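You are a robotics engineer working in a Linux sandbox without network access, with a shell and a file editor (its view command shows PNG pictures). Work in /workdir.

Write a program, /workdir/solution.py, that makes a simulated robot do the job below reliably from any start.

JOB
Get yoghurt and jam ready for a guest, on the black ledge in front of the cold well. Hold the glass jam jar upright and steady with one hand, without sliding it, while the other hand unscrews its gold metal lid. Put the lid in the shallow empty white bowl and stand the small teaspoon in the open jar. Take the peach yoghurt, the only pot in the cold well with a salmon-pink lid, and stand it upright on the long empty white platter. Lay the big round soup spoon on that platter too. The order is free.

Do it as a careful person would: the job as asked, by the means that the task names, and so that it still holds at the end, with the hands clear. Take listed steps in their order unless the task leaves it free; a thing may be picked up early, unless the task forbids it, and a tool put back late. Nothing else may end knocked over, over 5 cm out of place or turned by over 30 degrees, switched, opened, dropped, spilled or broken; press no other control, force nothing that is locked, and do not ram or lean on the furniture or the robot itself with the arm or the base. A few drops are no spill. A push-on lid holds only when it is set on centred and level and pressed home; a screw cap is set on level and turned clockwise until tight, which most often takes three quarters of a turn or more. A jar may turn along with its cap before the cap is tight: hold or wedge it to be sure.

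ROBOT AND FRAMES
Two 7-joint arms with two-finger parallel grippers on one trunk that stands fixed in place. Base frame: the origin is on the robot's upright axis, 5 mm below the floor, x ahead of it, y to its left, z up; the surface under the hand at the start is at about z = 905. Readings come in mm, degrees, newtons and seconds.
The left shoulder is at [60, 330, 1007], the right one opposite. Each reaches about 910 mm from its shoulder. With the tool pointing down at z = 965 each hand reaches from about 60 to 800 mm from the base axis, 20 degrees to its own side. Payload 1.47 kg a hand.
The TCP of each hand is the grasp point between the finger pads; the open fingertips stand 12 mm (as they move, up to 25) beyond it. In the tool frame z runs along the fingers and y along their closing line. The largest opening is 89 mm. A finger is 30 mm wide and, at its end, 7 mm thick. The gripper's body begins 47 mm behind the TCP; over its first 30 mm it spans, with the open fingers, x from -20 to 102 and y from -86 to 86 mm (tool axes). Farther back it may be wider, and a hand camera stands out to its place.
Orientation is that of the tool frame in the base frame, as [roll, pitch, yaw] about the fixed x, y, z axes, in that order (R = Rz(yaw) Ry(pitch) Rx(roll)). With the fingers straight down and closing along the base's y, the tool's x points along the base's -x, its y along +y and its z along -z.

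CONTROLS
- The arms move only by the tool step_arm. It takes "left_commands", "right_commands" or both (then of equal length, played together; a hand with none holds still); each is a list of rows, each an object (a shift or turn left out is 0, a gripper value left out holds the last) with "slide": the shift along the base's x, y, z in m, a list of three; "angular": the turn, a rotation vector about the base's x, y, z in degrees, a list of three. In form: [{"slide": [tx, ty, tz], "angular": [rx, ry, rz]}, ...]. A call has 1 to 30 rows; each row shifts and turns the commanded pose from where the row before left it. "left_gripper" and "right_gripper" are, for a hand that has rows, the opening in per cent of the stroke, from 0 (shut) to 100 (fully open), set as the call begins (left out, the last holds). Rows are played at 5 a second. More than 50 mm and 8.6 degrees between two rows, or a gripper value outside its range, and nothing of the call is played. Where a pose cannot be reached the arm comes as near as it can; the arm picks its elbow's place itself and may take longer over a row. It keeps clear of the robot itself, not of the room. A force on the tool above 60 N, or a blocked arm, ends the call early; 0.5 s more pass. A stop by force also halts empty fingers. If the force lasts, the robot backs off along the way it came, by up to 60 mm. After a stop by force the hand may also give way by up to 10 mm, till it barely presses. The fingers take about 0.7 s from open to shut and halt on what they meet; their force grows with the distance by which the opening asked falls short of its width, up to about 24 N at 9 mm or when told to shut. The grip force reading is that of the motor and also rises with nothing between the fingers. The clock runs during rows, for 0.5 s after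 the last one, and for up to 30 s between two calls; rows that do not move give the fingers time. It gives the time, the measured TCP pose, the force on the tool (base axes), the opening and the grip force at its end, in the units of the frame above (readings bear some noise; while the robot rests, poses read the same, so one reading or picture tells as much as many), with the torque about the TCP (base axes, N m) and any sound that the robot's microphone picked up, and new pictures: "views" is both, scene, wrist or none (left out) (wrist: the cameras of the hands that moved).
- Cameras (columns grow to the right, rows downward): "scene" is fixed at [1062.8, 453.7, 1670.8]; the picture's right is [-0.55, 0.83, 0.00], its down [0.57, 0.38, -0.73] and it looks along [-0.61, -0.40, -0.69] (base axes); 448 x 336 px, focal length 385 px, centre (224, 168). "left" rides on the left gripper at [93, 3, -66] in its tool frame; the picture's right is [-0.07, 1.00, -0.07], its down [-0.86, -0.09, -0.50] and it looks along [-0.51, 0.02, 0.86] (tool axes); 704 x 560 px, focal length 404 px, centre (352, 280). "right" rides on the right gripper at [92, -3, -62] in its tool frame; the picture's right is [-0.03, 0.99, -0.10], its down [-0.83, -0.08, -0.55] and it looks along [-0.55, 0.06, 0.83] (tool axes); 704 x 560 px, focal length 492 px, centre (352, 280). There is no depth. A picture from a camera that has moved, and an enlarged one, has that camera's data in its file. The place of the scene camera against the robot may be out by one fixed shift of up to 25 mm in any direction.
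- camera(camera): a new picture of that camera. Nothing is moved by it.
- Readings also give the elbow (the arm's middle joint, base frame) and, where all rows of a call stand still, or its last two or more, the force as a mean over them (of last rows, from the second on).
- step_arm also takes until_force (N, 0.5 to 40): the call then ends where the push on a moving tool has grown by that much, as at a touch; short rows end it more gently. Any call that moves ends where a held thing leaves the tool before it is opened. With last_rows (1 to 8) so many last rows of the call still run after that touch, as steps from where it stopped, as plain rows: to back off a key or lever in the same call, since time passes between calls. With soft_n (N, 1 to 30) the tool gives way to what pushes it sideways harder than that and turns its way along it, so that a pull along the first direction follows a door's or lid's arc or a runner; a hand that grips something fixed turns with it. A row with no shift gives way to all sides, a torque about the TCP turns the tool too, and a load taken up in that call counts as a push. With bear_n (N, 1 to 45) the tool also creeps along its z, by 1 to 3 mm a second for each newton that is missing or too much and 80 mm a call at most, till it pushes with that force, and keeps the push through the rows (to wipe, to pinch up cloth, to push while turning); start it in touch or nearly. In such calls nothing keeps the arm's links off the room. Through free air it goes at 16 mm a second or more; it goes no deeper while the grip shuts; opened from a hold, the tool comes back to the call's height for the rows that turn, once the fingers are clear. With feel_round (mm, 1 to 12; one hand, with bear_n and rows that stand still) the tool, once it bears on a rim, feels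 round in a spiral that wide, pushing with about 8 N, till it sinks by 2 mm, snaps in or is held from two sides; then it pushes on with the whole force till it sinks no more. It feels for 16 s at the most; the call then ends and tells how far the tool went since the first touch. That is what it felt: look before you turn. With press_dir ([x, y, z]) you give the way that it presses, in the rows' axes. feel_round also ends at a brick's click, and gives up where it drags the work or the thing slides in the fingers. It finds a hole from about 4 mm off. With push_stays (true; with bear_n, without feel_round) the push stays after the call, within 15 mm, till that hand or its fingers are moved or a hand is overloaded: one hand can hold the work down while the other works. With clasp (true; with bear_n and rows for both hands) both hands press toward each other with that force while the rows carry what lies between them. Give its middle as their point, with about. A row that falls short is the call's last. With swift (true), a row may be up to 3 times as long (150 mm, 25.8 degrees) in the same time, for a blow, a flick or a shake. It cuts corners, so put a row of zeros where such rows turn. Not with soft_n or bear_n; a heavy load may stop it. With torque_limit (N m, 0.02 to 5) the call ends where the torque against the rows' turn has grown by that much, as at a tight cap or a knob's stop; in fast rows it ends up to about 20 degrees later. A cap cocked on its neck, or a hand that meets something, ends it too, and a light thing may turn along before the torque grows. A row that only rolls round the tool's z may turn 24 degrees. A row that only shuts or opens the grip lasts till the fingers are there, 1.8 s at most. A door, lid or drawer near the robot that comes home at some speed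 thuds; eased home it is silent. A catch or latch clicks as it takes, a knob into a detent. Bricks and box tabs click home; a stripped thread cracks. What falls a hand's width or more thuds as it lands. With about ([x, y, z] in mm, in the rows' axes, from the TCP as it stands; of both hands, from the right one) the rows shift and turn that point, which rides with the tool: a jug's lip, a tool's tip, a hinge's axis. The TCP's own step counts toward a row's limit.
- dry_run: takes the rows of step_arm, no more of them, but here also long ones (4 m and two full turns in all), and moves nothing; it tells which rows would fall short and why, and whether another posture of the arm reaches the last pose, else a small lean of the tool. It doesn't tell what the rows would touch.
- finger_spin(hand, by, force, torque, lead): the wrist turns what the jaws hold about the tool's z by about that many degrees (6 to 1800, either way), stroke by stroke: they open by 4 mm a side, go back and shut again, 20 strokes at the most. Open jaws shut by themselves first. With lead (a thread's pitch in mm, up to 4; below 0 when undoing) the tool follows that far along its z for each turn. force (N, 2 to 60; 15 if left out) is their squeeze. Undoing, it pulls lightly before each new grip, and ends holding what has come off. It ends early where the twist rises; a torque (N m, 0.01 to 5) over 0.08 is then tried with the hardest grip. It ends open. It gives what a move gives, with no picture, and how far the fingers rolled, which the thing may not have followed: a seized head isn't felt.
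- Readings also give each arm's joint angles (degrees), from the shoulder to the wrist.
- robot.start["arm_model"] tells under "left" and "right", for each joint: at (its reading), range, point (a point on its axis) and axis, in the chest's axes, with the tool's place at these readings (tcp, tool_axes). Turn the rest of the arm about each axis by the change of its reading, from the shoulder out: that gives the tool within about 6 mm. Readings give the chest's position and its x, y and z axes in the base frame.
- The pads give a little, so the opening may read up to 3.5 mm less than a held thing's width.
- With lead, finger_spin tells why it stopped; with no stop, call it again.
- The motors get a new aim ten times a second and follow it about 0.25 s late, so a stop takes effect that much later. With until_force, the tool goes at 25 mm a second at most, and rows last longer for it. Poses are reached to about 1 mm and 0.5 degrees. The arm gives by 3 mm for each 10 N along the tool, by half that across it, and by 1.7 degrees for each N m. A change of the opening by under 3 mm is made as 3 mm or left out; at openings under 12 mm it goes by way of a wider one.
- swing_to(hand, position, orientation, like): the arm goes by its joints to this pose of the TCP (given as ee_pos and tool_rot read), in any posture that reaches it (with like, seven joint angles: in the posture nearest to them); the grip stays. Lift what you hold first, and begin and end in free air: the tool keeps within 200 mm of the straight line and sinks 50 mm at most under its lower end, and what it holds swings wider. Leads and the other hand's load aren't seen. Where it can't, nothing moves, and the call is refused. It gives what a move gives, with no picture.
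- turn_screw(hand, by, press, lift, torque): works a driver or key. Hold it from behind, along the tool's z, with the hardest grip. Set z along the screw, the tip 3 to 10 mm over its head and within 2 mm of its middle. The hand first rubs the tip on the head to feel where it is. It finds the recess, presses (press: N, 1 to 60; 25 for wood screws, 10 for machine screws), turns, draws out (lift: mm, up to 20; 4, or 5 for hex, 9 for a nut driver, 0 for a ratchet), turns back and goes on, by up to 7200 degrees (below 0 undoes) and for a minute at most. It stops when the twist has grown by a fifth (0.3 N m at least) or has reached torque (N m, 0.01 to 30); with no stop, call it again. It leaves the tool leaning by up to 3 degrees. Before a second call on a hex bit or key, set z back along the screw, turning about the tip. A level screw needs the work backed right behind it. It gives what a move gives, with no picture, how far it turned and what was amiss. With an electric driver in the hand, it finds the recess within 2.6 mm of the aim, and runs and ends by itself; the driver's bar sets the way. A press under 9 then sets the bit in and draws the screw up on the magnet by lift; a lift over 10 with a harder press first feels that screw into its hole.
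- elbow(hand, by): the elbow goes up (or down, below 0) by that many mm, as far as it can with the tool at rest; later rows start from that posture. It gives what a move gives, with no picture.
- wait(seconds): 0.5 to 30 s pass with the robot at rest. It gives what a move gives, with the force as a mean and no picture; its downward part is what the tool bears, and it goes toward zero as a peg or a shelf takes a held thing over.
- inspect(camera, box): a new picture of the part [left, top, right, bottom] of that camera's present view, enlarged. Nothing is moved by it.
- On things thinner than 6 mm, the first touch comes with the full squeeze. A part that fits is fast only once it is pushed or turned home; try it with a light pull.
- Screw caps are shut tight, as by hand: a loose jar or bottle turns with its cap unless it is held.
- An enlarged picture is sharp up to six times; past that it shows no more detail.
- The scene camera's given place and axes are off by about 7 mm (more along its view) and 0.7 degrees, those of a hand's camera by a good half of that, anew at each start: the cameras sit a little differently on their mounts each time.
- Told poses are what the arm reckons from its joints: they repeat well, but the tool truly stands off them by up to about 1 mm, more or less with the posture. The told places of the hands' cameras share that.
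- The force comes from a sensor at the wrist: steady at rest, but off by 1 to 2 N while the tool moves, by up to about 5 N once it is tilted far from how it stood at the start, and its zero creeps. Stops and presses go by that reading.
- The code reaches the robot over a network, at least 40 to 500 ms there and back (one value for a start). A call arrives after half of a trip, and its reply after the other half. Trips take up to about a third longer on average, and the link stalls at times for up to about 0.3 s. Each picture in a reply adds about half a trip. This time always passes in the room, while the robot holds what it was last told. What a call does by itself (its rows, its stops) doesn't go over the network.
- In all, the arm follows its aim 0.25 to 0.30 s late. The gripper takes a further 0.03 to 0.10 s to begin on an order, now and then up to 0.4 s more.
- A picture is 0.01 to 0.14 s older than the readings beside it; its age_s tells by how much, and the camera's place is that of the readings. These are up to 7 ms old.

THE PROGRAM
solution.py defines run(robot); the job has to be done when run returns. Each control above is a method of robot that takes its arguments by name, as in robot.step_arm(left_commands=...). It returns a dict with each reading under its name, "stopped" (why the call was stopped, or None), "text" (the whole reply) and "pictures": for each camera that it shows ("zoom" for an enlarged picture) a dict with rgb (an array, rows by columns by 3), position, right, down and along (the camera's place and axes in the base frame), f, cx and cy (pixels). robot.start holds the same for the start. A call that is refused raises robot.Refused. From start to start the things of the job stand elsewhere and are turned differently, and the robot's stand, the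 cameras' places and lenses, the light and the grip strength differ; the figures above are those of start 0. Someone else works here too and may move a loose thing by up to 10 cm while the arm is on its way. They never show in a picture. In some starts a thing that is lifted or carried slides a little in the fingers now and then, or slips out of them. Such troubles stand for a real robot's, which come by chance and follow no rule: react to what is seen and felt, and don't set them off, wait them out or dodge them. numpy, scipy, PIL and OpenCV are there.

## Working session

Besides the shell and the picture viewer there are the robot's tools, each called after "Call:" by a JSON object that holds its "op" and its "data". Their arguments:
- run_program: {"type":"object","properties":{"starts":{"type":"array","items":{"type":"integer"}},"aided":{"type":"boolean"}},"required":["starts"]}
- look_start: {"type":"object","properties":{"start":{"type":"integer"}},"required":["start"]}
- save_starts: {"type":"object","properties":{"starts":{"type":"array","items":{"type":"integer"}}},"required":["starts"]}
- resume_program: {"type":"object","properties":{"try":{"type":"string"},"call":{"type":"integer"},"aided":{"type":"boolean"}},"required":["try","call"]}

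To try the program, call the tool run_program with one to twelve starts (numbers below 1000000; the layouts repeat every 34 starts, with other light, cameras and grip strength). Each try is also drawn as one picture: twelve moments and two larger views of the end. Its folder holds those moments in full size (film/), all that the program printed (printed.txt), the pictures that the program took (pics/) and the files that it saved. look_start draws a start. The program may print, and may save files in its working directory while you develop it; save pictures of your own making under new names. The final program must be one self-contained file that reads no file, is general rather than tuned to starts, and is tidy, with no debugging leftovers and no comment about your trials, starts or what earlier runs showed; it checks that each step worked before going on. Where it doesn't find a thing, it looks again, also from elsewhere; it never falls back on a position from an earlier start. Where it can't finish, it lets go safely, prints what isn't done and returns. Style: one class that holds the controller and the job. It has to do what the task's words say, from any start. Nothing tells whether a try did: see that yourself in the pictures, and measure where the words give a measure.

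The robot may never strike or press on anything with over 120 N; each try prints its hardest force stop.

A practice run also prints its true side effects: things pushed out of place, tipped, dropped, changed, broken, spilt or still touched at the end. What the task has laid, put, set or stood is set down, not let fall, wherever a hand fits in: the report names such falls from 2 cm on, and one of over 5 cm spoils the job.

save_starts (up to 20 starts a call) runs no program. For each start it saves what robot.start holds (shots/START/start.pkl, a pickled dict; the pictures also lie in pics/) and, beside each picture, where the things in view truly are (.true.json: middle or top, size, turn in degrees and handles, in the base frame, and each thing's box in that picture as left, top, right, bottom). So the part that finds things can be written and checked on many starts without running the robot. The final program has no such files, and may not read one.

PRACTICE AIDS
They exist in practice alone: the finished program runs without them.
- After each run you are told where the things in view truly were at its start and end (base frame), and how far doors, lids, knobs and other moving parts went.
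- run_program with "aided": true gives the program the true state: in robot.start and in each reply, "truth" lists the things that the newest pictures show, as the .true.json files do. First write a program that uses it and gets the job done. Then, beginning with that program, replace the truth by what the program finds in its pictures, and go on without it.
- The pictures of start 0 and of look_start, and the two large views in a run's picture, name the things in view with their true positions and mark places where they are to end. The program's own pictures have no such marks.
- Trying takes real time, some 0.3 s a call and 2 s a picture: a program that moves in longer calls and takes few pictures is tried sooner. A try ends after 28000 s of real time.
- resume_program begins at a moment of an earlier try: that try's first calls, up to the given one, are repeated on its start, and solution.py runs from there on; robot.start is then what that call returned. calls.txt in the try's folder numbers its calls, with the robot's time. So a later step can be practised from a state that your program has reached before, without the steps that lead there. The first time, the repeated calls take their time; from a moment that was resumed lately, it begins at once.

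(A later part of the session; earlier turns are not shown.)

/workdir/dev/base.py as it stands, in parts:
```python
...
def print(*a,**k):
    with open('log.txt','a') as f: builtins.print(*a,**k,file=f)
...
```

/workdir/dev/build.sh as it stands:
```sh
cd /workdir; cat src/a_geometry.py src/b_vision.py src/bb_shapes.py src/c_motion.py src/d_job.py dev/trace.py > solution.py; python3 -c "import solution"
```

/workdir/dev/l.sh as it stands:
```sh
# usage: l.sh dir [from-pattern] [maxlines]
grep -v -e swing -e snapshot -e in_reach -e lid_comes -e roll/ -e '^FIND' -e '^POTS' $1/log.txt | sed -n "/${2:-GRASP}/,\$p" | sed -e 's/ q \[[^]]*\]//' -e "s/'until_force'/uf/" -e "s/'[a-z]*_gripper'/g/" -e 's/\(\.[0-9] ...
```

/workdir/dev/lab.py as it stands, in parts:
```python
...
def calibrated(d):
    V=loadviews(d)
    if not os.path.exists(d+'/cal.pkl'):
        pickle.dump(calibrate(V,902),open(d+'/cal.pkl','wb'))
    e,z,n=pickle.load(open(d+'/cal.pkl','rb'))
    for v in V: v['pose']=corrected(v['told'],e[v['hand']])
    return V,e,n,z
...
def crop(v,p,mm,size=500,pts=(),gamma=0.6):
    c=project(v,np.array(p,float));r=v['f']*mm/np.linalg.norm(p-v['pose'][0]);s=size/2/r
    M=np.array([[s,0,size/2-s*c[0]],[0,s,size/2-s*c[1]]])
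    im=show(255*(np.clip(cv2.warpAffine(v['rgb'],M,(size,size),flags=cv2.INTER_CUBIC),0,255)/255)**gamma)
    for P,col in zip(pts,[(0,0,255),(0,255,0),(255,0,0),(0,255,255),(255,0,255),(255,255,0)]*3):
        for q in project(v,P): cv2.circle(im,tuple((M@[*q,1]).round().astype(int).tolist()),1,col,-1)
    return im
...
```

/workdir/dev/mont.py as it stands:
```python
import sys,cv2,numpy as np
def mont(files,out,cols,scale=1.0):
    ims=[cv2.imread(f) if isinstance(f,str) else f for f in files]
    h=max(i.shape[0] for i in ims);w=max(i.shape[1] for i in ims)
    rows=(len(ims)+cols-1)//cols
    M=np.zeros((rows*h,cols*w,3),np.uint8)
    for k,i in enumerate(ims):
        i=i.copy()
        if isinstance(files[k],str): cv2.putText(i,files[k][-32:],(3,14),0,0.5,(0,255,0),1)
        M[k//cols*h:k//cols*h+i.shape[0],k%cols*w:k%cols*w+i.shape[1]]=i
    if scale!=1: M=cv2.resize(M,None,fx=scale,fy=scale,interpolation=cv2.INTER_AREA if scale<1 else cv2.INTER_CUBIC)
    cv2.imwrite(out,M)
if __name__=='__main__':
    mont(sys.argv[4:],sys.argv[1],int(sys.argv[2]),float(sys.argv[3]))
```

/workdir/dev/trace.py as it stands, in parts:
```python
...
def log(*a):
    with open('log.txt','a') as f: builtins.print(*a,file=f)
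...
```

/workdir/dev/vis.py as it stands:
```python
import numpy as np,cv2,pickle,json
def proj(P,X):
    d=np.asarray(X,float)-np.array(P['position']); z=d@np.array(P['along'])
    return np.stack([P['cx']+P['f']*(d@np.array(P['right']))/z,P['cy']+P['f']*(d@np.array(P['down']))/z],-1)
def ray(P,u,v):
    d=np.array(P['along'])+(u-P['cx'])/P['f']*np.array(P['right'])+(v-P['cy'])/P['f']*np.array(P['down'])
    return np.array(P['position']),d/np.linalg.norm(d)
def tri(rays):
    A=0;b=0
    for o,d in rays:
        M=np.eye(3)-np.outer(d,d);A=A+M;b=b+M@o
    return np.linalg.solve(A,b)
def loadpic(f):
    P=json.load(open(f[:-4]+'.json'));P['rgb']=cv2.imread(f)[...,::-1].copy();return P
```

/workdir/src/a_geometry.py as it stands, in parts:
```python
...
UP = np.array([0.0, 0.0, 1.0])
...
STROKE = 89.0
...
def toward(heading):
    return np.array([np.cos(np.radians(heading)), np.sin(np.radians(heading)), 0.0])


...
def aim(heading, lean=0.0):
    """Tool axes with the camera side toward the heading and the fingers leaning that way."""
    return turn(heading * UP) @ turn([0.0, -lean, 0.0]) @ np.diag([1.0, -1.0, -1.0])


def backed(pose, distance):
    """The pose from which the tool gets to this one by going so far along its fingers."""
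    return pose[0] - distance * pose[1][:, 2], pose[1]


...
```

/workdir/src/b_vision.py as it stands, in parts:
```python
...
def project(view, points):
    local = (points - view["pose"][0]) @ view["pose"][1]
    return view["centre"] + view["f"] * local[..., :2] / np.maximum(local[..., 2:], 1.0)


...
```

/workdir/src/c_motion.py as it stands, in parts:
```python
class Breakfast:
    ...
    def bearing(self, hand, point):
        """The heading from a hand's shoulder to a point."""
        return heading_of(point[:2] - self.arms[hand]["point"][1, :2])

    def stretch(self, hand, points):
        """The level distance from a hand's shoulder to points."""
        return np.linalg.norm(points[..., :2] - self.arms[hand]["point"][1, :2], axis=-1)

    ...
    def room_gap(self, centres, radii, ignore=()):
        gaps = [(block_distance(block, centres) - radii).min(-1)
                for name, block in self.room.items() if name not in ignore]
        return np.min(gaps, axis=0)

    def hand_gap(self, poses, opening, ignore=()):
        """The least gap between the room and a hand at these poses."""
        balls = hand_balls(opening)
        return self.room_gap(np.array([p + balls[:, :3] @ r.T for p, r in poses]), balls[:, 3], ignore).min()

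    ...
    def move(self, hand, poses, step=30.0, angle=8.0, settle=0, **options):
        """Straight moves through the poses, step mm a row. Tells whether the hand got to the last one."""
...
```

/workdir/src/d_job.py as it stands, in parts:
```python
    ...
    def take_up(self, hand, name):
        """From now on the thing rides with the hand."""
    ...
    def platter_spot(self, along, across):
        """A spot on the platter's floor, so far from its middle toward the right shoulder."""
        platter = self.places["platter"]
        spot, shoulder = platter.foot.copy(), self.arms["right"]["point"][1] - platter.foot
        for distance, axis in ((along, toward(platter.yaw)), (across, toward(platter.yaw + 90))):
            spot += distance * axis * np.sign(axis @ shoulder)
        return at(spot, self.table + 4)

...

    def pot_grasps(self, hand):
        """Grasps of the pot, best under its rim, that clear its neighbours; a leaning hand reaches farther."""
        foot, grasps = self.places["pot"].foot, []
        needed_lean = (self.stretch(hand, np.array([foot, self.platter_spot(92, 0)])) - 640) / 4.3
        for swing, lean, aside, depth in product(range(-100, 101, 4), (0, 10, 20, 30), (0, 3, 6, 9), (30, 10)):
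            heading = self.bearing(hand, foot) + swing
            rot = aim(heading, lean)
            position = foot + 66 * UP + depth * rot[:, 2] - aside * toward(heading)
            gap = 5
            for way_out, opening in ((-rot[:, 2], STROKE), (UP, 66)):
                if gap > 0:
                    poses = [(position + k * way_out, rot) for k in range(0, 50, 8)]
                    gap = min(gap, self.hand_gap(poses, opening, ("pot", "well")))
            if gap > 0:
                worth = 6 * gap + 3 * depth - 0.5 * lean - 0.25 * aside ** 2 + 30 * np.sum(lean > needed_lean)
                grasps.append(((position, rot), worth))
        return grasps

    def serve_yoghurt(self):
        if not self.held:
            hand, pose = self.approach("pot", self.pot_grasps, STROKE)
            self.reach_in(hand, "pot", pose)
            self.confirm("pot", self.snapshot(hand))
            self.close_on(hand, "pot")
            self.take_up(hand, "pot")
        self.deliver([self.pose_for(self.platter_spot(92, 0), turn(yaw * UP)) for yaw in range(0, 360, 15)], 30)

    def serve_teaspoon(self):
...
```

```bash
cd /workdir && cat > dev/s.sh <<'EOF'
# summary of runs: s.sh runs/015*
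for d in "$@"; do echo "== $d"; head -${P:-8} $d/printed.txt | cut -c1-150; grep -e '^GRASP' -e '^CARRY' -e '^TROUBLE' -e '^SLIPPED' -e '^JARPLAN' -e REFUSED -e 'leant' -e 'hardest' -e 'thud' -e '^cpu' $d/log.txt | sed -e 's/np.float64//g' -e 's/  */ /g' -e 's/, /,/g' | cut -c1-${W:-110}; done
EOF
sh dev/s.sh runs/015*; grep -n INHAND runs/015_start4/log.txt | grep pot | cut -c1-120
```

```text
== runs/015_start4
GRASP soup spoon left [343.4 27.4 922.4] -97 0 [-8. -0. 7.]
CARRY soup spoon left 22 3 [479. 191. 925.] -91 top 69
JARPLAN 24 [(124,'left',0),(123,'left',-6),(121,'left',6)]
CARRY lid right 24 3 [ 513. -304. 928.] 40 top 150
GRASP pot right [ 731.7 -309.6 803.4] 42 10 [ 9. -0. -28.]
CARRY pot right 21 3 [489. 69. 937.] 57 top 162
GRASP teaspoon right [ 456.7 -455.6 920. ] 152 0 [-45. -0. 11.]
CARRY teaspoon right 12 10 [ 506. -102. 1019.] 121 top 245
cpu 42.104961559
== runs/015_start7
GRASP soup spoon left [365.3 390.9 926.3] 90 0 [ 8. -0. 7.]
CARRY soup spoon left 23 3 [498. 448. 929.] 89 top 69
JARPLAN 6 [(93,'right',12),(93,'right',18),(92,'right',24)]
CARRY lid left 22 3 [537. 22. 932.] 52 top 150
GRASP pot right [ 768. -249.6 827.5] 39 20 [ 8. 0. -7.]
CARRY pot right 72 3 [ 385. -113. 959.] 39 top 80
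GRASP pot left [ 390.4 -108. 936.9] -53 0 [ 0. 0. -30.]
CARRY pot left 21 3 [511. 329. 940.] -53 top 80
GRASP teaspoon left [345. 186.5 925.3] 109 0 [-46. 0. 11.]
CARRY teaspoon left 9 8 [ 525. 193. 1023.] -120 top 243
cpu 46.371653939
== runs/015_start8
GRASP soup spoon right [336.2 -35.4 926.2] 88 0 [8. 0. 7.]
CARRY soup spoon right 24 3 [463. 42. 929.] 85 top 69
JARPLAN 4 [(111,'left',-42),(105,'left',-36),(91,'left',-30)]
CARRY lid right 22 3 [ 438. -512. 932.] -2 top 150
GRASP pot right [ 711.5 -350.2 807.7] 38 10 [ 9. -0. -28.]
CARRY pot right 23 3 [465. -80. 941.] 38 top 80
GRASP teaspoon right [ 318.3 -334.9 925.3] -95 0 [-46. 0. 11.]
CARRY teaspoon right 2 7 [ 467. -286. 1023.] 63 top 243
cpu 39.892673048999995
237:      INHAND pot [-1.8 -1.2 -0.3] tilt 0 0 w 66.9
240:      INHAND pot [-1.6 -0.5 -2.2] tilt 0 0 w 64.4
248:      INHAND pot [-1.7 -0.7 -2.3] tilt 0 0 w 64.4
251:      INHAND pot [-2.1  0.1 -2.7] tilt 0 0 w 64.4
254:      INHAND pot [-1.4 -0.5 -2.8] tilt 0 0 w 64.4
```

View /workdir/runs/015_start4/film.png

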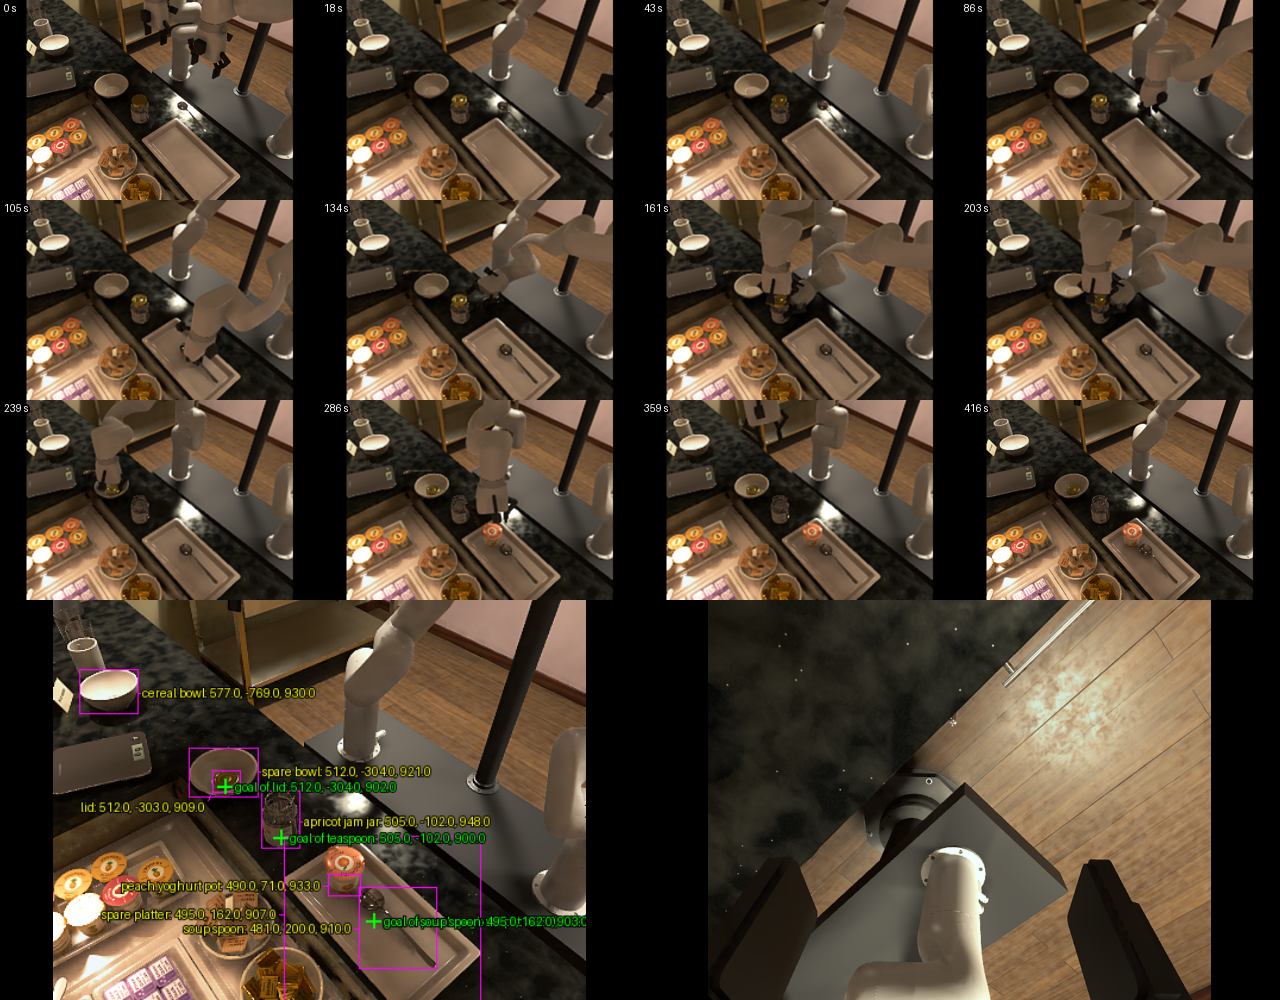

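```bash
cd /workdir && sed -n 232,246p runs/015_start4/log.txt | sed -e 's/ q \[[^]]*\]//' | cut -c1-170; echo; sed -n '/GRASP teaspoon/,$p' runs/015_start4/log.txt | grep -v -e swing -e snapshot -e 'TRUE [^t]' | sed -e 's/, /,/g' | cut -c1-200 | head -50
```

```text
143 serve_yoghurt/close_on/grip r 1 {'right_gripper': 0.0} t 259.5 [731.1, -309.4, 803.7] [180, -10, 42] F [0.4, -0.1, -0.3] w 66.9 21.6   
      TRUE pot [733, -309, 800] -19.0 0 [767.0, 833.0] 
144 deliver/carry/in_reach dry_run  ['every row is in reach']
CARRY pot right 21 3 [489.  69. 937.] 57 top 162
145 deliver/carry/move r 22  t 264.9 [731.3, -309.5, 955.8] [180, -10, 42] F [0.6, -0.1, -1.9] w 66.9 21.8   
      INHAND pot [-1.8 -1.2 -0.3] tilt 0 0 w 66.9
      TRUE pot [733, -308, 952] -19.0 0 [919.0, 985.0] 
146 deliver/carry/move r 30  t 271.6 [488.3, 69.6, 976.9] [-180, -10, 57] F [0.6, 0.0, -1.4] w 64.4 21.8   
      INHAND pot [-1.6 -0.5 -2.2] tilt 0 0 w 64.4
      TRUE pot [490, 71, 975] -4.0 0 [942.0, 1009.0] 
147 deliver/carry/move r 1  t 272.4 [488.1, 69.2, 977.0] [-180, -10, 57] F [0.6, 0.0, -1.5] w 64.4 22.1   
148 deliver/set_down/snapshot r 0 {'seconds': 0.5} t 273.5 [488.1, 69.2, 977.0] [-180, -10, 57] F [0.6, -0.2, -1.5] w 64.4 22.5   
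149 deliver/set_down/snapshot camera {'camera': 'right'} 
CONFIRM platter [-1.8 -0.7 -0. ] 1.5 0.69 seen 0.28
150 set_down/feel_down/move r 1  t 274.6 [488.1, 69.2, 977.0] [-180, -10, 57] F [0.5, 0.0, -1.7] w 64.4 22.5   

GRASP teaspoon right [ 456.7 -455.6  920. ] 152 0 [-45.  -0.  11.]
162 take_flat/approach/grip r 1 {'right_gripper': 100.0} t 292.7 [457.2,-455.6,1020.1] [180,0,152] F [0.8,-0.1,-0.6] w 88.7 0.0 q [55,-29,-60,120,-25,77,-147]   
CONFIRM teaspoon [ 0.7 -0.9 -0. ] 0.1 0.94 seen 1.0
NOTE teaspoon [ 497.1 -478.   895.2] 331.6 0.982 0.9
165 take_flat/approach/grip r 1 {'right_gripper': 31.46067415730337} t 295.5 [457.2,-455.6,1020.1] [180,0,152] F [0.6,-0.1,-0.7] w 27.9 0.0 q [55,-29,-60,120,-25,77,-147]   
166 take_flat/feel_down/move r 1  t 296.4 [457.5,-456.2,1020.2] [180,0,152] F [0.7,0.1,-0.7] w 27.9 0.1 q [55,-29,-61,120,-25,77,-148]   
167 take_flat/feel_down/move r 16 {'until_force': 3} t 300.3 [457.5,-456.7,941.8] [180,0,152] F [0.8,-0.2,-0.7] w 27.9 0.1 q [57,-26,-68,129,-27,63,-148]   
168 take_flat/feel_down/move r 7 {'until_force': 3} t 302.3 [457.5,-456.3,924.4] [180,0,152] F [0.9,-0.2,-0.6] w 27.9 0.0 q [59,-24,-71,131,-27,60,-148]   
169 take_flat/feel_down/move r 17 {'until_force': 3} t 304.1 [457.8,-456.3,921.4] [180,0,152] F [0.7,-0.4,0.0] w 27.9 0.1 q [59,-24,-72,131,-27,60,-148]  stopped in row 6 (right hand): the force on th
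FELT teaspoon 1.4
170 take_flat/shift/move r 1  t 304.9 [457.8,-456.3,921.4] [180,0,152] F [0.9,-0.2,0.1] w 27.9 0.0 q [59,-24,-72,131,-27,60,-148]   
CONFIRM teaspoon [ 2.8 -2.5 -0. ] -0.2 0.89 seen 0.64
NOTE teaspoon [ 500.  -480.6  895.2] 331.4 0.982 0.16
173 take_flat/close_on/grip r 1 {'right_gripper': 0.0} t 307.3 [457.7,-456.3,921.4] [180,0,152] F [0.7,-0.1,-0.7] w 9.1 25.1 q [59,-24,-72,131,-27,60,-148]   
CONFIRM jar [-0.9  0.8  0. ] 0.0 0.74 seen 1.0
NOTE jar [ 504.2 -100.7  896.7] 0.0 0.983 0.64
179 deliver/carry/in_reach dry_run  ['every row is in reach']
CARRY teaspoon right 12 10 [ 506. -102. 1019.] 121 top 245
180 deliver/carry/move r 5  t 317.8 [456.8,-456.3,955.6] [180,0,152] F [0.7,-0.1,-1.1] w 9.1 24.9 q [56,-26,-66,128,-27,66,-148]   
      INHAND tea [ 4.8  0.3 -1.6] tilt 1 0 w 9.1
      TRUE tea [495,-478,938] -29.0 1 [930.0,945.0] [[478.0,-469.0,937.0]]
181 deliver/carry/move r 22  t 322.9 [506.9,-102.9,1141.8] [179,-80,122] F [-2.1,-0.7,1.6] w 9.1 25.1 q [33,29,-48,86,84,130,-121]   
      INHAND tea [ 6.1  0.7 -2.5] tilt 80 80 w 9.1
      TRUE tea [502,-95,1097] -60.0 80 [1027.0,1167.0] [[500.0,-91.0,1116.0]]
CONFIRM jar [-0.3  0.4 -0. ] -0.0 0.79 seen 0.92
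NOTE jar [ 504.  -100.4  896.7] 0.0 0.983 0.71
184 set_down/feel_down/move r 1  t 325.1 [507.0,-103.3,1142.0] [178,-80,122] F [-1.9,-0.8,1.7] w 9.1 25.2 q [33,29,-48,86,84,130,-121]   
185 set_down/feel_down/move r 21 {'until_force': 3} t 329.9 [506.8,-103.0,1041.3] [179,-80,121] F [-1.9,-0.8,1.6] w 9.1 25.1 q [35,36,-48,93,81,128,-134]   
      INHAND tea [ 5.7  0.9 -2.3] tilt 80 80 w 9.1
      TRUE tea [502,-95,996] -59.0 80 [926.0,1066.0] [[500.0,-91.0,1015.0]]
186 set_down/feel_down/move r 7 {'until_force': 3} t 332.0 [506.8,-102.9,1024.3] [179,-80,121] F [-2.2,-0.7,1.6] w 9.1 24.4 q [34,37,-47,94,80,127,-136]   
      INHAND tea [ 5.8  1.3 -1.5] tilt 80 80 w 9.1
      TRUE tea [502,-94,979] -59.0 80 [909.0,1049.0] [[500.0,-91.0,998.0]]
187 set_down/feel_down/move r 4 {'until_force': 3} t 333.4 [506.6,-102.6,1020.5] [179,-80,121] F [-2.1,-0.7,1.7] w 9.1 24.9 q [34,38,-47,94,80,127,-137]   
      INHAND tea [ 5.5  1.3 -1.9] tilt 80 80 w 9.1
      TRUE tea [502,-94,975] -59.0 80 [905.0,1045.0] [[500.0,-91.0,994.0]]
FELT jar 1.6
CONFIRM jar [-0.9  0.7  0. ] -0.0 0.62 seen 0.52
190 deliver/set_down/grip r 1 {'right_gripper': 55.168539325842694} t 336.1 [506.6,-102.6,1020.7] [178,-80,122] F [-2.1,-0.8,1.9] w 49.2 0.0 q [34,38,-47,94,80,127,-137]   
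      INHAND tea [-7.7  1.7 -6.8] tilt 66 80 w 49.2
      TRUE tea [506,-100,963] -57.0 66 [896.0,1030.0] [[501.0,-93.0,981.0]]
NOTE teaspoon [ 504.  -100.4  896.7] 120.8 1.0 0.0
191 set_down/back_out/move r 9  t 338.5 [546.5,-171.0,1034.8] [178,-80,122] F [-2.2,-0.8,1.9] w 49.2 0.2 q [21,45,-46,79,83,136,-134]   
FIND teaspoon 3 [([468.0,8.0,898.0],169,0.46),([411.0,74.0,899.0],274,0.43),([514.0,5.0,897.0],11,0.43),([413.0,73.0,904.0],274,0.46),([512.0,4.0,902.0],11,0.46),([468.0,5.0,903.0],168,0.45),([505.0,-
NOTE teaspoon [505.5 -99.5 896.5] 120.4 0.991 0.76
FIND jar 3 [([504.0,-101.0,896.0],0,0.76),([485.0,-253.0,895.0],0,0.52),([536.0,-246.0,896.0],0,0.48)]
NOTE jar [ 504.4 -100.6  895.5] -0.0 0.994 0.76
FIND teaspoon 3 [([413.0,75.0,900.0],272,0.46),([467.0,6.0,899.0],167,0.46),([513.0,9.0,898.0],7,0.44),([468.0,7.0,903.0],169,0.49),([513.0,3.0,903.0],11,0.47),([413.0,73.0,905.0],274,0.45),([505.0,-1
NOTE teaspoon [ 505.4 -100.   895. ] 119.5 1.0 0.8
FIND bowl 3 [([512.0,-302.0,894.0],0,0.86),([365.0,-396.0,897.0],0,0.44),([387.0,-423.0,897.0],0,0.4)]
```

```bash
cd /workdir && cat > /tmp/v.py <<'EOF'
exec(open('/workdir/dev/lab.py').read())
d='runs/015_start7'
V,e,n,z=calibrated(d)
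p=np.array([772,-247,790.])
ims=[]
for v in V:
    q=project(v,p)
    if 60<q[0]<640 and 60<q[1]<480: ims.append(crop(v,p,130,520,gamma=0.9))
print(len(ims))
cv2.imwrite('/tmp/a.png',np.hstack(ims[-3:]))
EOF
python3 /tmp/v.py
```

```text
3
```

View /tmp/a.png

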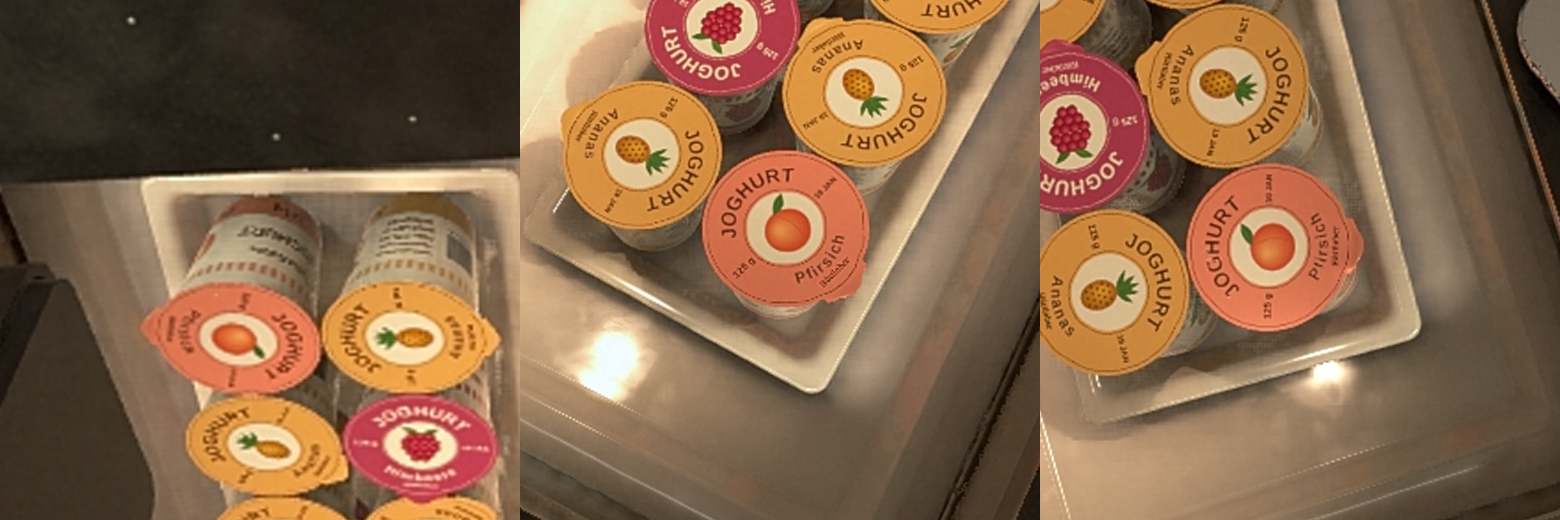

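```bash
cd /workdir && cat > /tmp/e2.py <<'EOF'
import sys; sys.path.insert(0,'/workdir/dev'); from ed import *
cut(D,'    def pot_grasps(','    def serve_yoghurt','''    def pot_grasps(self, hand):
        """Grasps of the pot, best under its rim, that clear its neighbours; a leaning hand reaches farther."""
        foot, grasps = self.places["pot"].foot, []
        needed_lean = (self.stretch(hand, np.array([foot, self.platter_spot(92, 0)])) - 640) / 4.3
        for swing, lean, aside, depth in product(range(-100, 101, 4), (0, 10, 17, 24, 30), (0, 3, 6, 9), (30, 10)):
            heading = self.bearing(hand, foot) + swing
            rot = aim(heading, lean)
            position = foot + 66 * UP + depth * rot[:, 2] - (aside + lean / 6) * toward(heading)
            way = [backed((position, rot), distance) for distance in range(0, 60, 8)]
            gap = self.room_gap(np.array([p - position + foot + 56 * UP for p, _ in way]), 30, ("pot", "well"))
            for opening in (STROKE, 66):
                gap = gap > 0 and min(gap, self.hand_gap(way, opening, ("pot", "well")))
            if gap > 0:
                worth = 8 * min(gap, 4) + 3 * depth - 0.5 * lean - 0.25 * aside ** 2 + 30 * np.sum(lean > needed_lean)
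                grasps.append((way[0], worth))
        return grasps

''')
sub(D,'''            self.take_up(hand, "pot")
''','''            self.take_up(hand, "pot")
            self.move(hand, [backed(pose, 56)], step=6)
''')
EOF
python3 /tmp/e2.py && sh dev/build.sh && time V=400 python3 dev/mock.py "[0,1,2,6,7,12,15,21,23,25,28,33]" > /tmp/m.txt; grep -v '^ *$' /tmp/m.txt | sed -e 's/^\([0-9]* [0-9]*s\).* J[0-9]*:[^ ]* />\1 /' | cut -c1-170
```

```text
>0 23s >21/3^148 pot:r h41 l17 a8 d27 >72/5^74 pot:l h-53 l0 a0 d30 >20/3^81 tea:r h112 l0 >18/6^240
>1 21s [PRINT the left hand can't get out of the way] >33/3^148 pot:r h50 l17 a8 d27 >22/3^89 tea:r h34 l0 >15/6^240
>2 19s >22/3^148 pot:r h47 l10 a5 d29 >11/6^161 tea:r h-92 l0 >4/10^240
>6 14s >21/3^148 pot:r h47 l24 a12 d25 >16/13^82 tea:r h-16 l0 >73/3^117 tea:r h-180 l0 >18/7^240
>7 18s >23/3^148 pot:r h43 l24 a12 d25 >72/5^61 pot:l h-55 l0 a0 d30 >20/3^80 tea:l h110 l0 >80/3^97 tea:r h45 l0 >16/7^240
>12 15s >69/3^148 lid:r h45 l0 >18/4^93 pot:r h48 l30 a10 d5 >20/3^182 tea:r h-128 l0 >10/5^240
>15 9s >21/3^148 pot:r h49 l24 a12 d25 >20/3^91 tea:r h70 l0 >18/6^240
>21 11s >24/3^148 pot:r h48 l30 a12 d23 >18/9^93 tea:r h-19 l0 >15/7^240
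>23 24s >64/3^148 lid:r h30 l0 >23/3^93 pot:r h48 l24 a12 d25 >64/4^61 pot:l h-51 l0 a0 d30 >21/3^80 tea:l h-62 l0 >16/11^240
>25 8s >23/3^148 pot:r h45 l24 a12 d25 >21/3^83 tea:r h-86 l0 >9/6^240
>28 11s >23/3^148 pot:r h52 l24 a12 d25 >20/4^164 tea:r h138 l0 >18/5^240
>33 23s >22/3^148 pot:r h48 l30 a12 d23 >29/4^112 pot:l h-30 l0 a0 d30 >23/3^80 tea:l h-139 l0 >19/7^240
real	1m49.591s
user	3m16.575s
sys	0m0.254s
```

```bash
cd /workdir && cat > /tmp/e3.py <<'EOF'
import sys; sys.path.insert(0,'/workdir/dev'); from ed import *
sub(D,'''(0, 10, 17, 24, 30), (0, 3, 6, 9), (30, 10)):
            heading = self.bearing(hand, foot) + swing
            rot = aim(heading, lean)
            position = foot + 66 * UP + depth * rot[:, 2] - (aside + lean / 6) * toward(heading)
''','''(0, 10, 17, 24, 30), (0, 3, 6, 9), (29, 10)):
            rot = aim(self.bearing(hand, foot) + swing, lean)
            position = foot + 66 * UP + rot @ [-aside - lean / 6, 0, depth]
''')
EOF
python3 /tmp/e3.py && sh dev/build.sh
```

```text
(no output)
```

Call:
{"op": "run_program", "data": {"starts": [12,21,23,33], "aided": true}}

```text
start 12: the program ran to its end; ended at 452 s after 266 calls; force stops 0; side effects: none; picture: runs/016_start12/film.png
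truly, at the start (base frame, mm): apricot jam jar middle [530.0, 96.0, 948.0], turned 44.0 degrees; lid middle [530.0, 96.0, 996.0], turned 44.0 degrees; teaspoon middle [555.0, -236.0, 904.0], turned 52.0 degrees; jam top [530.0, 96.0, 901.0], turned 44.0 degrees; peach yoghurt pot middle [807.0, -226.0, 800.0], turned -13.0 degrees; spare platter middle [503.0, 371.0, 907.0], turned -82.0 degrees; soup spoon middle [360.0, 249.0, 906.0], turned -79.0 degrees; fridge switch middle [352.0, -82.0, 789.0], turned to 10.0 degrees (shut -10.0, open 10.0); fridge thermostat middle [352.0, -167.0, 787.0], turned to -25.0 degrees (shut -75.0, open 75.0); cold well thermostat middle [309.0, 351.0, 787.0], turned to -25.0 degrees (shut -75.0, open 75.0)
truly, at the end (base frame, mm): apricot jam jar middle [530.0, 97.0, 948.0], turned 44.0 degrees; lid middle [524.0, -460.0, 910.0], turned 4.0 degrees; teaspoon middle [531.0, 98.0, 964.0], turned -70.0 degrees; jam top [530.0, 97.0, 901.0], turned 44.0 degrees; peach yoghurt pot middle [516.0, 281.0, 934.0], turned -13.0 degrees; spare platter middle [503.0, 371.0, 907.0], turned -82.0 degrees; soup spoon middle [484.0, 405.0, 910.0], turned -67.0 degrees; spare bowl middle [524.0, -460.0, 922.0], turned -57.0 degrees; side plate middle [406.0, 846.0, 919.0], turned -83.0 degrees; side plate middle [406.0, 846.0, 913.0], turned -89.0 degrees; side plate middle [406.0, 846.0, 907.0], turned -103.0 degrees; foil lid middle [516.0, 279.0, 967.0], its own corners [[485.0, 262.0, 967.0], [536.0, 250.0, 967.0], [548.0, 300.0, 967.0], [497.0, 312.0, 967.0]], 100% lying open
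truly, parts that move: fridge switch turns from -10 (shut) to 10 (open) degrees: 10 at the start, 10 to 10 on the way, 10 at the end; fridge thermostat turns from -75 (shut) to 75 (open) degrees: -25 at the start, -25 to -25 on the way, -25 at the end; cold well thermostat turns from -75 (shut) to 75 (open) degrees: -25 at the start, -25 to -25 on the way, -25 at the end; kitchen scale tare button slides from 0 (shut) to 2 (open) mm: -0 at the start, -0 to -0 on the way, -0 at the end; glass cupboard drawer slides from 0 (shut) to 475 (open) mm: 0 at the start, 0 to 0 on the way, 0 at the end

start 21: the program ran to its end; ended at 482 s after 235 calls; force stops 0; side effects: none; picture: runs/016_start21/film.png
truly, at the start (base frame, mm): apricot jam jar middle [589.0, -171.0, 961.0], turned 170.0 degrees; lid middle [589.0, -171.0, 1010.0], turned -124.0 degrees; spare bowl top [536.0, -412.0, 915.0], turned -81.0 degrees; teaspoon middle [457.0, -212.0, 916.0], turned 161.0 degrees; jam top [589.0, -171.0, 913.0], turned 170.0 degrees; peach yoghurt pot middle [794.0, -171.0, 812.0], turned -13.0 degrees; spare platter middle [518.0, 314.0, 920.0], turned -83.0 degrees; soup spoon middle [417.0, -60.0, 919.0], turned 174.0 degrees; spare bowl middle [536.0, -412.0, 934.0], turned -81.0 degrees; fridge thermostat middle [339.0, -118.0, 799.0], turned to -25.0 degrees (shut -75.0, open 75.0)
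truly, at the end (base frame, mm): apricot jam jar middle [588.0, -171.0, 961.0], turned 170.0 degrees; lid middle [537.0, -412.0, 922.0], turned 116.0 degrees; spare bowl top [536.0, -412.0, 915.0], turned -81.0 degrees; jam top [588.0, -171.0, 913.0], turned 170.0 degrees; peach yoghurt pot middle [794.0, -171.0, 812.0], turned -13.0 degrees; spare platter middle [518.0, 314.0, 920.0], turned -83.0 degrees; soup spoon middle [497.0, 345.0, 923.0], turned 112.0 degrees; spare bowl middle [536.0, -412.0, 934.0], turned -81.0 degrees
truly, parts that move: fridge thermostat turns from -75 (shut) to 75 (open) degrees: -25 at the start, -25 to -25 on the way, -25 at the end; fridge switch turns from -10 (shut) to 10 (open) degrees: 10 at the start, 10 to 10 on the way, 10 at the end; kitchen scale tare button slides from 0 (shut) to 2 (open) mm: -0 at the start, -0 to -0 on the way, -0 at the end; glass cupboard drawer slides from 0 (shut) to 475 (open) mm: 0 at the start, 0 to 0 on the way, 0 at the end
no hand has a way to the pot
no hand has a way to the pot
no hand has a way to the pot
no hand has a way to the pot
no hand has a way to the pot
no hand has a way to the pot
no hand has a way to the pot
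no hand has a way to the pot
no hand has a way to the pot
no hand has a way to the pot
no hand has a way to the pot
no hand has a way to the pot
no hand has a way to the pot
no hand has a way to the pot
not done: the pot hasn't been brought to the platter

start 23: the program ran to its end; ended at 530 s after 285 calls; force stops 0; side effects: none; picture: runs/016_start23/film.png
truly, at the start (base frame, mm): apricot jam jar middle [371.0, 214.0, 951.0], turned -120.0 degrees; lid middle [371.0, 214.0, 1000.0], turned -87.0 degrees; spare bowl top [546.0, -266.0, 906.0], turned -4.0 degrees; teaspoon middle [423.0, 43.0, 907.0], turned 118.0 degrees; jam top [371.0, 214.0, 904.0], turned -120.0 degrees; peach yoghurt pot middle [789.0, -175.0, 803.0], turned -15.0 degrees; spare platter middle [486.0, 446.0, 910.0], turned -87.0 degrees; soup spoon middle [356.0, 386.0, 909.0], turned -99.0 degrees; cold well thermostat middle [309.0, 416.0, 790.0], turned to -25.0 degrees (shut -75.0, open 75.0); cooling switch middle [312.0, 501.0, 792.0], turned to 10.0 degrees (shut -10.0, open 10.0); spare bowl middle [546.0, -266.0, 925.0], turned -4.0 degrees; fridge switch middle [339.0, -18.0, 792.0], turned to 10.0 degrees (shut -10.0, open 10.0); fridge thermostat middle [336.0, -103.0, 790.0], turned to -25.0 degrees (shut -75.0, open 75.0); serving fork middle [662.0, 401.0, 783.0], turned -104.0 degrees
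truly, at the end (base frame, mm): apricot jam jar middle [371.0, 214.0, 951.0], turned -120.0 degrees; lid middle [545.0, -263.0, 913.0], turned 96.0 degrees; spare bowl top [545.0, -265.0, 906.0], turned -3.0 degrees; spare platter middle [486.0, 446.0, 910.0], turned -87.0 degrees; soup spoon middle [469.0, 480.0, 913.0], turned -103.0 degrees; foil lid middle [489.0, 352.0, 970.0], its own corners [[455.0, 344.0, 969.0], [500.0, 319.0, 970.0], [526.0, 364.0, 970.0], [481.0, 389.0, 970.0]], 100% lying open; cooling switch middle [312.0, 501.0, 792.0], turned to 10.0 degrees (shut -10.0, open 10.0); cold well thermostat middle [309.0, 416.0, 790.0], turned to -25.0 degrees (shut -75.0, open 75.0); side plate middle [365.0, 917.0, 941.0], turned -92.0 degrees; side plate middle [365.0, 917.0, 934.0], turned -97.0 degrees; side plate middle [365.0, 917.0, 928.0], turned -85.0 degrees
truly, parts that move: cold well thermostat turns from -75 (shut) to 75 (open) degrees: -25 at the start, -25 to -25 on the way, -25 at the end; cooling switch turns from -10 (shut) to 10 (open) degrees: 10 at the start, 10 to 10 on the way, 10 at the end; fridge switch turns from -10 (shut) to 10 (open) degrees: 10 at the start, 10 to 10 on the way, 10 at the end; fridge thermostat turns from -75 (shut) to 75 (open) degrees: -25 at the start, -25 to -25 on the way, -25 at the end; kitchen scale tare button slides from 0 (shut) to 2 (open) mm: -0 at the start, -0 to -0 on the way, -0 at the end; glass cupboard drawer slides from 0 (shut) to 475 (open) mm: 0 at the start, 0 to 0 on the way, 0 at the end; canopy light switch turns from -10 (shut) to 10 (open) degrees: 10 at the start, 10 to 10 on the way, 10 at the end
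there is no way to hold the jar
there is no way to hold the jar
the teaspoon didn't get to the jar
the teaspoon slipped out of the left hand

start 33: the program ran to its end; ended at 547 s after 298 calls; force stops 0; side effects: none; picture: runs/016_start33/film.png
truly, at the start (base frame, mm): apricot jam jar middle [370.0, 109.0, 949.0], turned -79.0 degrees; lid middle [370.0, 109.0, 997.0], turned -79.0 degrees; spare bowl top [507.0, -100.0, 903.0], turned -51.0 degrees; teaspoon middle [496.0, 73.0, 905.0], turned 41.0 degrees; jam top [370.0, 109.0, 901.0], turned -79.0 degrees; peach yoghurt pot middle [793.0, -169.0, 800.0], turned -15.0 degrees; spare platter middle [505.0, 466.0, 908.0], turned -81.0 degrees; soup spoon middle [347.0, 412.0, 907.0], turned 104.0 degrees; spare bowl middle [507.0, -100.0, 922.0], turned -51.0 degrees; fridge switch middle [343.0, -14.0, 790.0], turned to 10.0 degrees (shut -10.0, open 10.0); fridge thermostat middle [340.0, -99.0, 788.0], turned to -25.0 degrees (shut -75.0, open 75.0)
truly, at the end (base frame, mm): apricot jam jar middle [373.0, 105.0, 949.0], turned -72.0 degrees; lid middle [505.0, -102.0, 910.0], turned -119.0 degrees; teaspoon middle [372.0, 105.0, 964.0], turned 52.0 degrees; jam top [373.0, 105.0, 901.0], turned -72.0 degrees; peach yoghurt pot middle [520.0, 376.0, 934.0], turned -15.0 degrees; spare platter middle [505.0, 466.0, 908.0], turned -81.0 degrees; soup spoon middle [488.0, 498.0, 911.0], turned 99.0 degrees; foil lid middle [520.0, 374.0, 968.0], its own corners [[489.0, 357.0, 968.0], [538.0, 345.0, 968.0], [552.0, 394.0, 968.0], [502.0, 407.0, 968.0]], 100% lying open; canopy light switch middle [310.0, 581.0, 790.0], turned to 10.0 degrees (shut -10.0, open 10.0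); cooling switch middle [314.0, 506.0, 790.0], turned to 10.0 degrees (shut -10.0, open 10.0); cold well thermostat middle [311.0, 420.0, 788.0], turned to -25.0 degrees (shut -75.0, open 75.0)
truly, parts that move: fridge switch turns from -10 (shut) to 10 (open) degrees: 10 at the start, 10 to 10 on the way, 10 at the end; fridge thermostat turns from -75 (shut) to 75 (open) degrees: -25 at the start, -25 to -25 on the way, -25 at the end; cold well thermostat turns from -75 (shut) to 75 (open) degrees: -25 at the start, -25 to -25 on the way, -25 at the end; cooling switch turns from -10 (shut) to 10 (open) degrees: 10 at the start, 10 to 10 on the way, 10 at the end; canopy light switch turns from -10 (shut) to 10 (open) degrees: 10 at the start, 10 to 10 on the way, 10 at the end; kitchen scale tare button slides from 0 (shut) to 2 (open) mm: -0 at the start, -0 to -0 on the way, -0 at the end; glass cupboard drawer slides from 0 (shut) to 475 (open) mm: 0 at the start, 0 to 0 on the way, 0 at the end
the right hand met something on its way to the pot
the right hand met something on its way to the pot
```

```bash
cd /workdir && P=0 sh dev/s.sh runs/016* | uniq | grep -v 'soup'; for s in 12 23 33; do echo == $s; W=150 sh dev/l.sh runs/016_start$s 'GRASP pot' 60 | grep -v -e 'TRUE [^p]' -e NOTE -e approach/grip | sed '/CARRY pot/,$d' | head -24; done
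```

```text
== runs/016_start12
JARPLAN 39 [(98,'right',0),(98,'left',6),(98,'right',6)]
CARRY lid left 69 3 [389. 70. 918.] 40 top 150
GRASP lid right [388.1 68.2 914.5] 60 0 [0. 0. 4.]
CARRY lid right 20 3 [ 523. -459. 929.] 60 top 92
GRASP pot right [ 808.3 -222.4 801.4] 48 30 [ 14. -0. -29.]
CARRY pot right 23 3 [518. 282. 936.] 48 top 160
GRASP teaspoon right [ 527. -271.4 920.7] -128 0 [-46. 0. 11.]
CARRY teaspoon right 10 5 [ 531. 95. 1019.] 123 top 243
cpu 46.768917035
== runs/016_start21
JARPLAN 20 [(124,'left',-84),(123,'left',-78),(122,'left',-72)]
CARRY lid right 24 3 [ 536. -411. 940.] -44 top 148
TROUBLE no hand has a way to the pot
GRASP teaspoon right [ 502. -226.3 933.9] -19 0 [-47. 0. 11.]
CARRY teaspoon right 15 8 [ 588. -173. 1032.] 90 top 244
TROUBLE no hand has a way to the pot
cpu 188.976703856
== runs/016_start23
TROUBLE there is no way to hold the jar
JARPLAN 1 [(44,'left',-90)]
CARRY lid right 40 10 [ 546. -265. 931.] -110 top 150
GRASP pot right [ 788.9 -174.7 805.3] 44 24 [ 13. -0. -29.]
CARRY pot right 64 3 [ 420. -110. 933.] 44 top 97
GRASP pot left [ 421.1 -112.5 938.1] -47 0 [ 0. 0. -29.]
CARRY pot left 21 3 [491. 354. 940.] -62 top 94
GRASP teaspoon left [444.4 3.7 924.1] -62 0 [-45. -0. 11.]
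CARRY teaspoon left -7 9 [ 372. 216. 1022.] -120 top 245
TROUBLE the teaspoon didn't get to the jar
SLIPPED teaspoon [422. 46. 918.]
GRASP teaspoon left [451.8 12. 924.3] -55 0 [-45. -0. 11.]
CARRY teaspoon left 6 9 [ 374. 217. 1022.] -116 top 246
cpu 57.425973808
== runs/016_start33
JARPLAN 35 [(120,'right',12),(119,'left',30),(119,'right',6)]
CARRY lid left 23 3 [ 507. -100. 928.] 52 top 149
GRASP pot right [ 796.3 -167.4 801.3] 44 30 [ 14. -0. -29.]
TROUBLE the right hand met something on its way to the pot
GRASP pot right [ 795.7 -167.7 801.8] 44 30 [ 14. -0. -29.]
TROUBLE the right hand met something on its way to the pot
GRASP pot right [ 792.7 -170.6 821.9] 44 30 [ 8. 0. -10.]
CARRY pot right 50 3 [569. 38. 951.] 45 top 125
GRASP pot left [571. 39.1 935.8] -62 0 [ 0. 0. -29.]
CARRY pot left 48 3 [520. 376. 938.] -62 top 95
GRASP teaspoon left [462. 42.3 920.7] -139 0 [-46. 0. 11.]
CARRY teaspoon left 19 6 [ 375. 113. 1019.] -135 top 243
cpu 71.051499629
== 12
GRASP pot right [ 808.3 -222.4  801.4] 48 30 [ 14.  -0. -29.]
CONFIRM pot [-0.1 -1.2 -0. ] 0.0 0.94 seen 1.0
165 serve_yoghurt/reach_in/move r 21 {uf: 4} t 290.8 [809.1,-222.9,801.9] [180,-30,48] F [0.2,0.5,0.1] w 88.8 0.0   
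CONFIRM pot [0.4 0.3 0. ] -0.0 0.91 seen 0.37
168 serve_yoghurt/close_on/grip r 1 {g: 0.0} t 293.6 [809.1,-223.3,802.0] [180,-30,48] F [0.2,0.0,0.2] w 63.2 24.5   
169 serve/serve_yoghurt/move r 10  t 296.3 [789.9,-243.6,849.2] [180,-30,48] F [0.6,0.3,-1.8] w 63.2 24.0   
      INHAND pot [-0.3  0.7  0.7] tilt 0 0 w 63.2
      TRUE pot [788,-246,847] -13.0 0 [814.0,881.0] 
== 23
GRASP pot right [ 788.9 -174.7  805.3] 44 24 [ 13.  -0. -29.]
CONFIRM pot [ 0.1 -0.3 -0. ] 0.0 0.95 seen 1.0
126 serve_yoghurt/reach_in/move r 21 {uf: 4} t 244.8 [789.2,-175.0,804.6] [180,-24,44] F [1.1,0.4,0.2] w 88.8 0.1   
CONFIRM pot [-0.4 -0.6 -0. ] -0.0 0.9 seen 0.33
129 serve_yoghurt/close_on/grip r 1 {g: 0.0} t 248.2 [789.4,-174.9,804.4] [-180,-24,44] F [0.8,1.2,0.6] w 64.0 22.9   
130 serve/serve_yoghurt/move r 10  t 251.1 [773.5,-191.3,855.4] [-180,-24,44] F [1.0,0.4,-1.3] w 64.0 22.7   
      INHAND pot [-2.3  0.4  0.1] tilt 0 0 w 64.0
      TRUE pot [772,-193,854] -15.0 0 [820.0,887.0] 
== 33
GRASP pot right [ 796.3 -167.4  801.3] 44 30 [ 14.  -0. -29.]
CONFIRM pot [-0.9 -0.1 -0. ] 0.0 0.9 seen 1.0
141 serve_yoghurt/reach_in/move r 21 {uf: 4} t 267.9 [795.3,-168.2,802.4] [180,-30,44] F [-0.5,0.6,0.6] w 88.8 0.6  stopped in row 21 (right hand): th
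TROUBLE the right hand met something on its way to the pot
142 serve/back_out/move r 10  t 270.6 [759.6,-201.4,887.2] [180,-30,44] F [-0.2,0.7,-0.4] w 88.8 0.1   
GRASP pot right [ 795.7 -167.7  801.8] 44 30 [ 14.  -0. -29.]
CONFIRM pot [ 0.1  0.3 -0. ] 0.0 0.88 seen 1.0
160 serve_yoghurt/reach_in/move r 23 {uf: 4} t 303.7 [796.1,-168.3,802.8] [-180,-30,44] F [-0.1,0.2,0.7] w 88.8 0.2  stopped in row 23 (right hand): t
TROUBLE the right hand met something on its way to the pot
161 serve/back_out/move r 10  t 306.4 [759.6,-202.3,888.4] [-180,-30,44] F [-0.1,0.1,-0.6] w 88.8 0.1   
GRASP pot right [ 792.7 -170.6  821.9] 44 30 [  8.   0. -10.]
CONFIRM pot [-0.2  0.1 -0. ] -0.0 0.91 seen 1.0
179 serve_yoghurt/reach_in/move r 21 {uf: 4} t 340.5 [792.4,-170.5,821.8] [180,-30,44] F [0.1,0.4,-0.2] w 88.8 0.2   
CONFIRM pot [-0.3 -0.1 -0. ] -0.0 0.88 seen 0.63
182 serve_yoghurt/close_on/grip r 1 {g: 0.0} t 343.6 [792.5,-170.9,822.5] [180,-30,44] F [-0.3,0.2,0.4] w 68.3 25.9   
183 serve/serve_yoghurt/move r 10  t 346.3 [772.1,-191.2,870.1] [180,-30,44] F [0.0,0.1,-1.6] w 68.3 25.8   
      INHAND pot [0.3 0.2 1.5] tilt 0 0 w 68.3
      TRUE pot [774,-189,848] -15.0 0 [815.0,881.0] 
```

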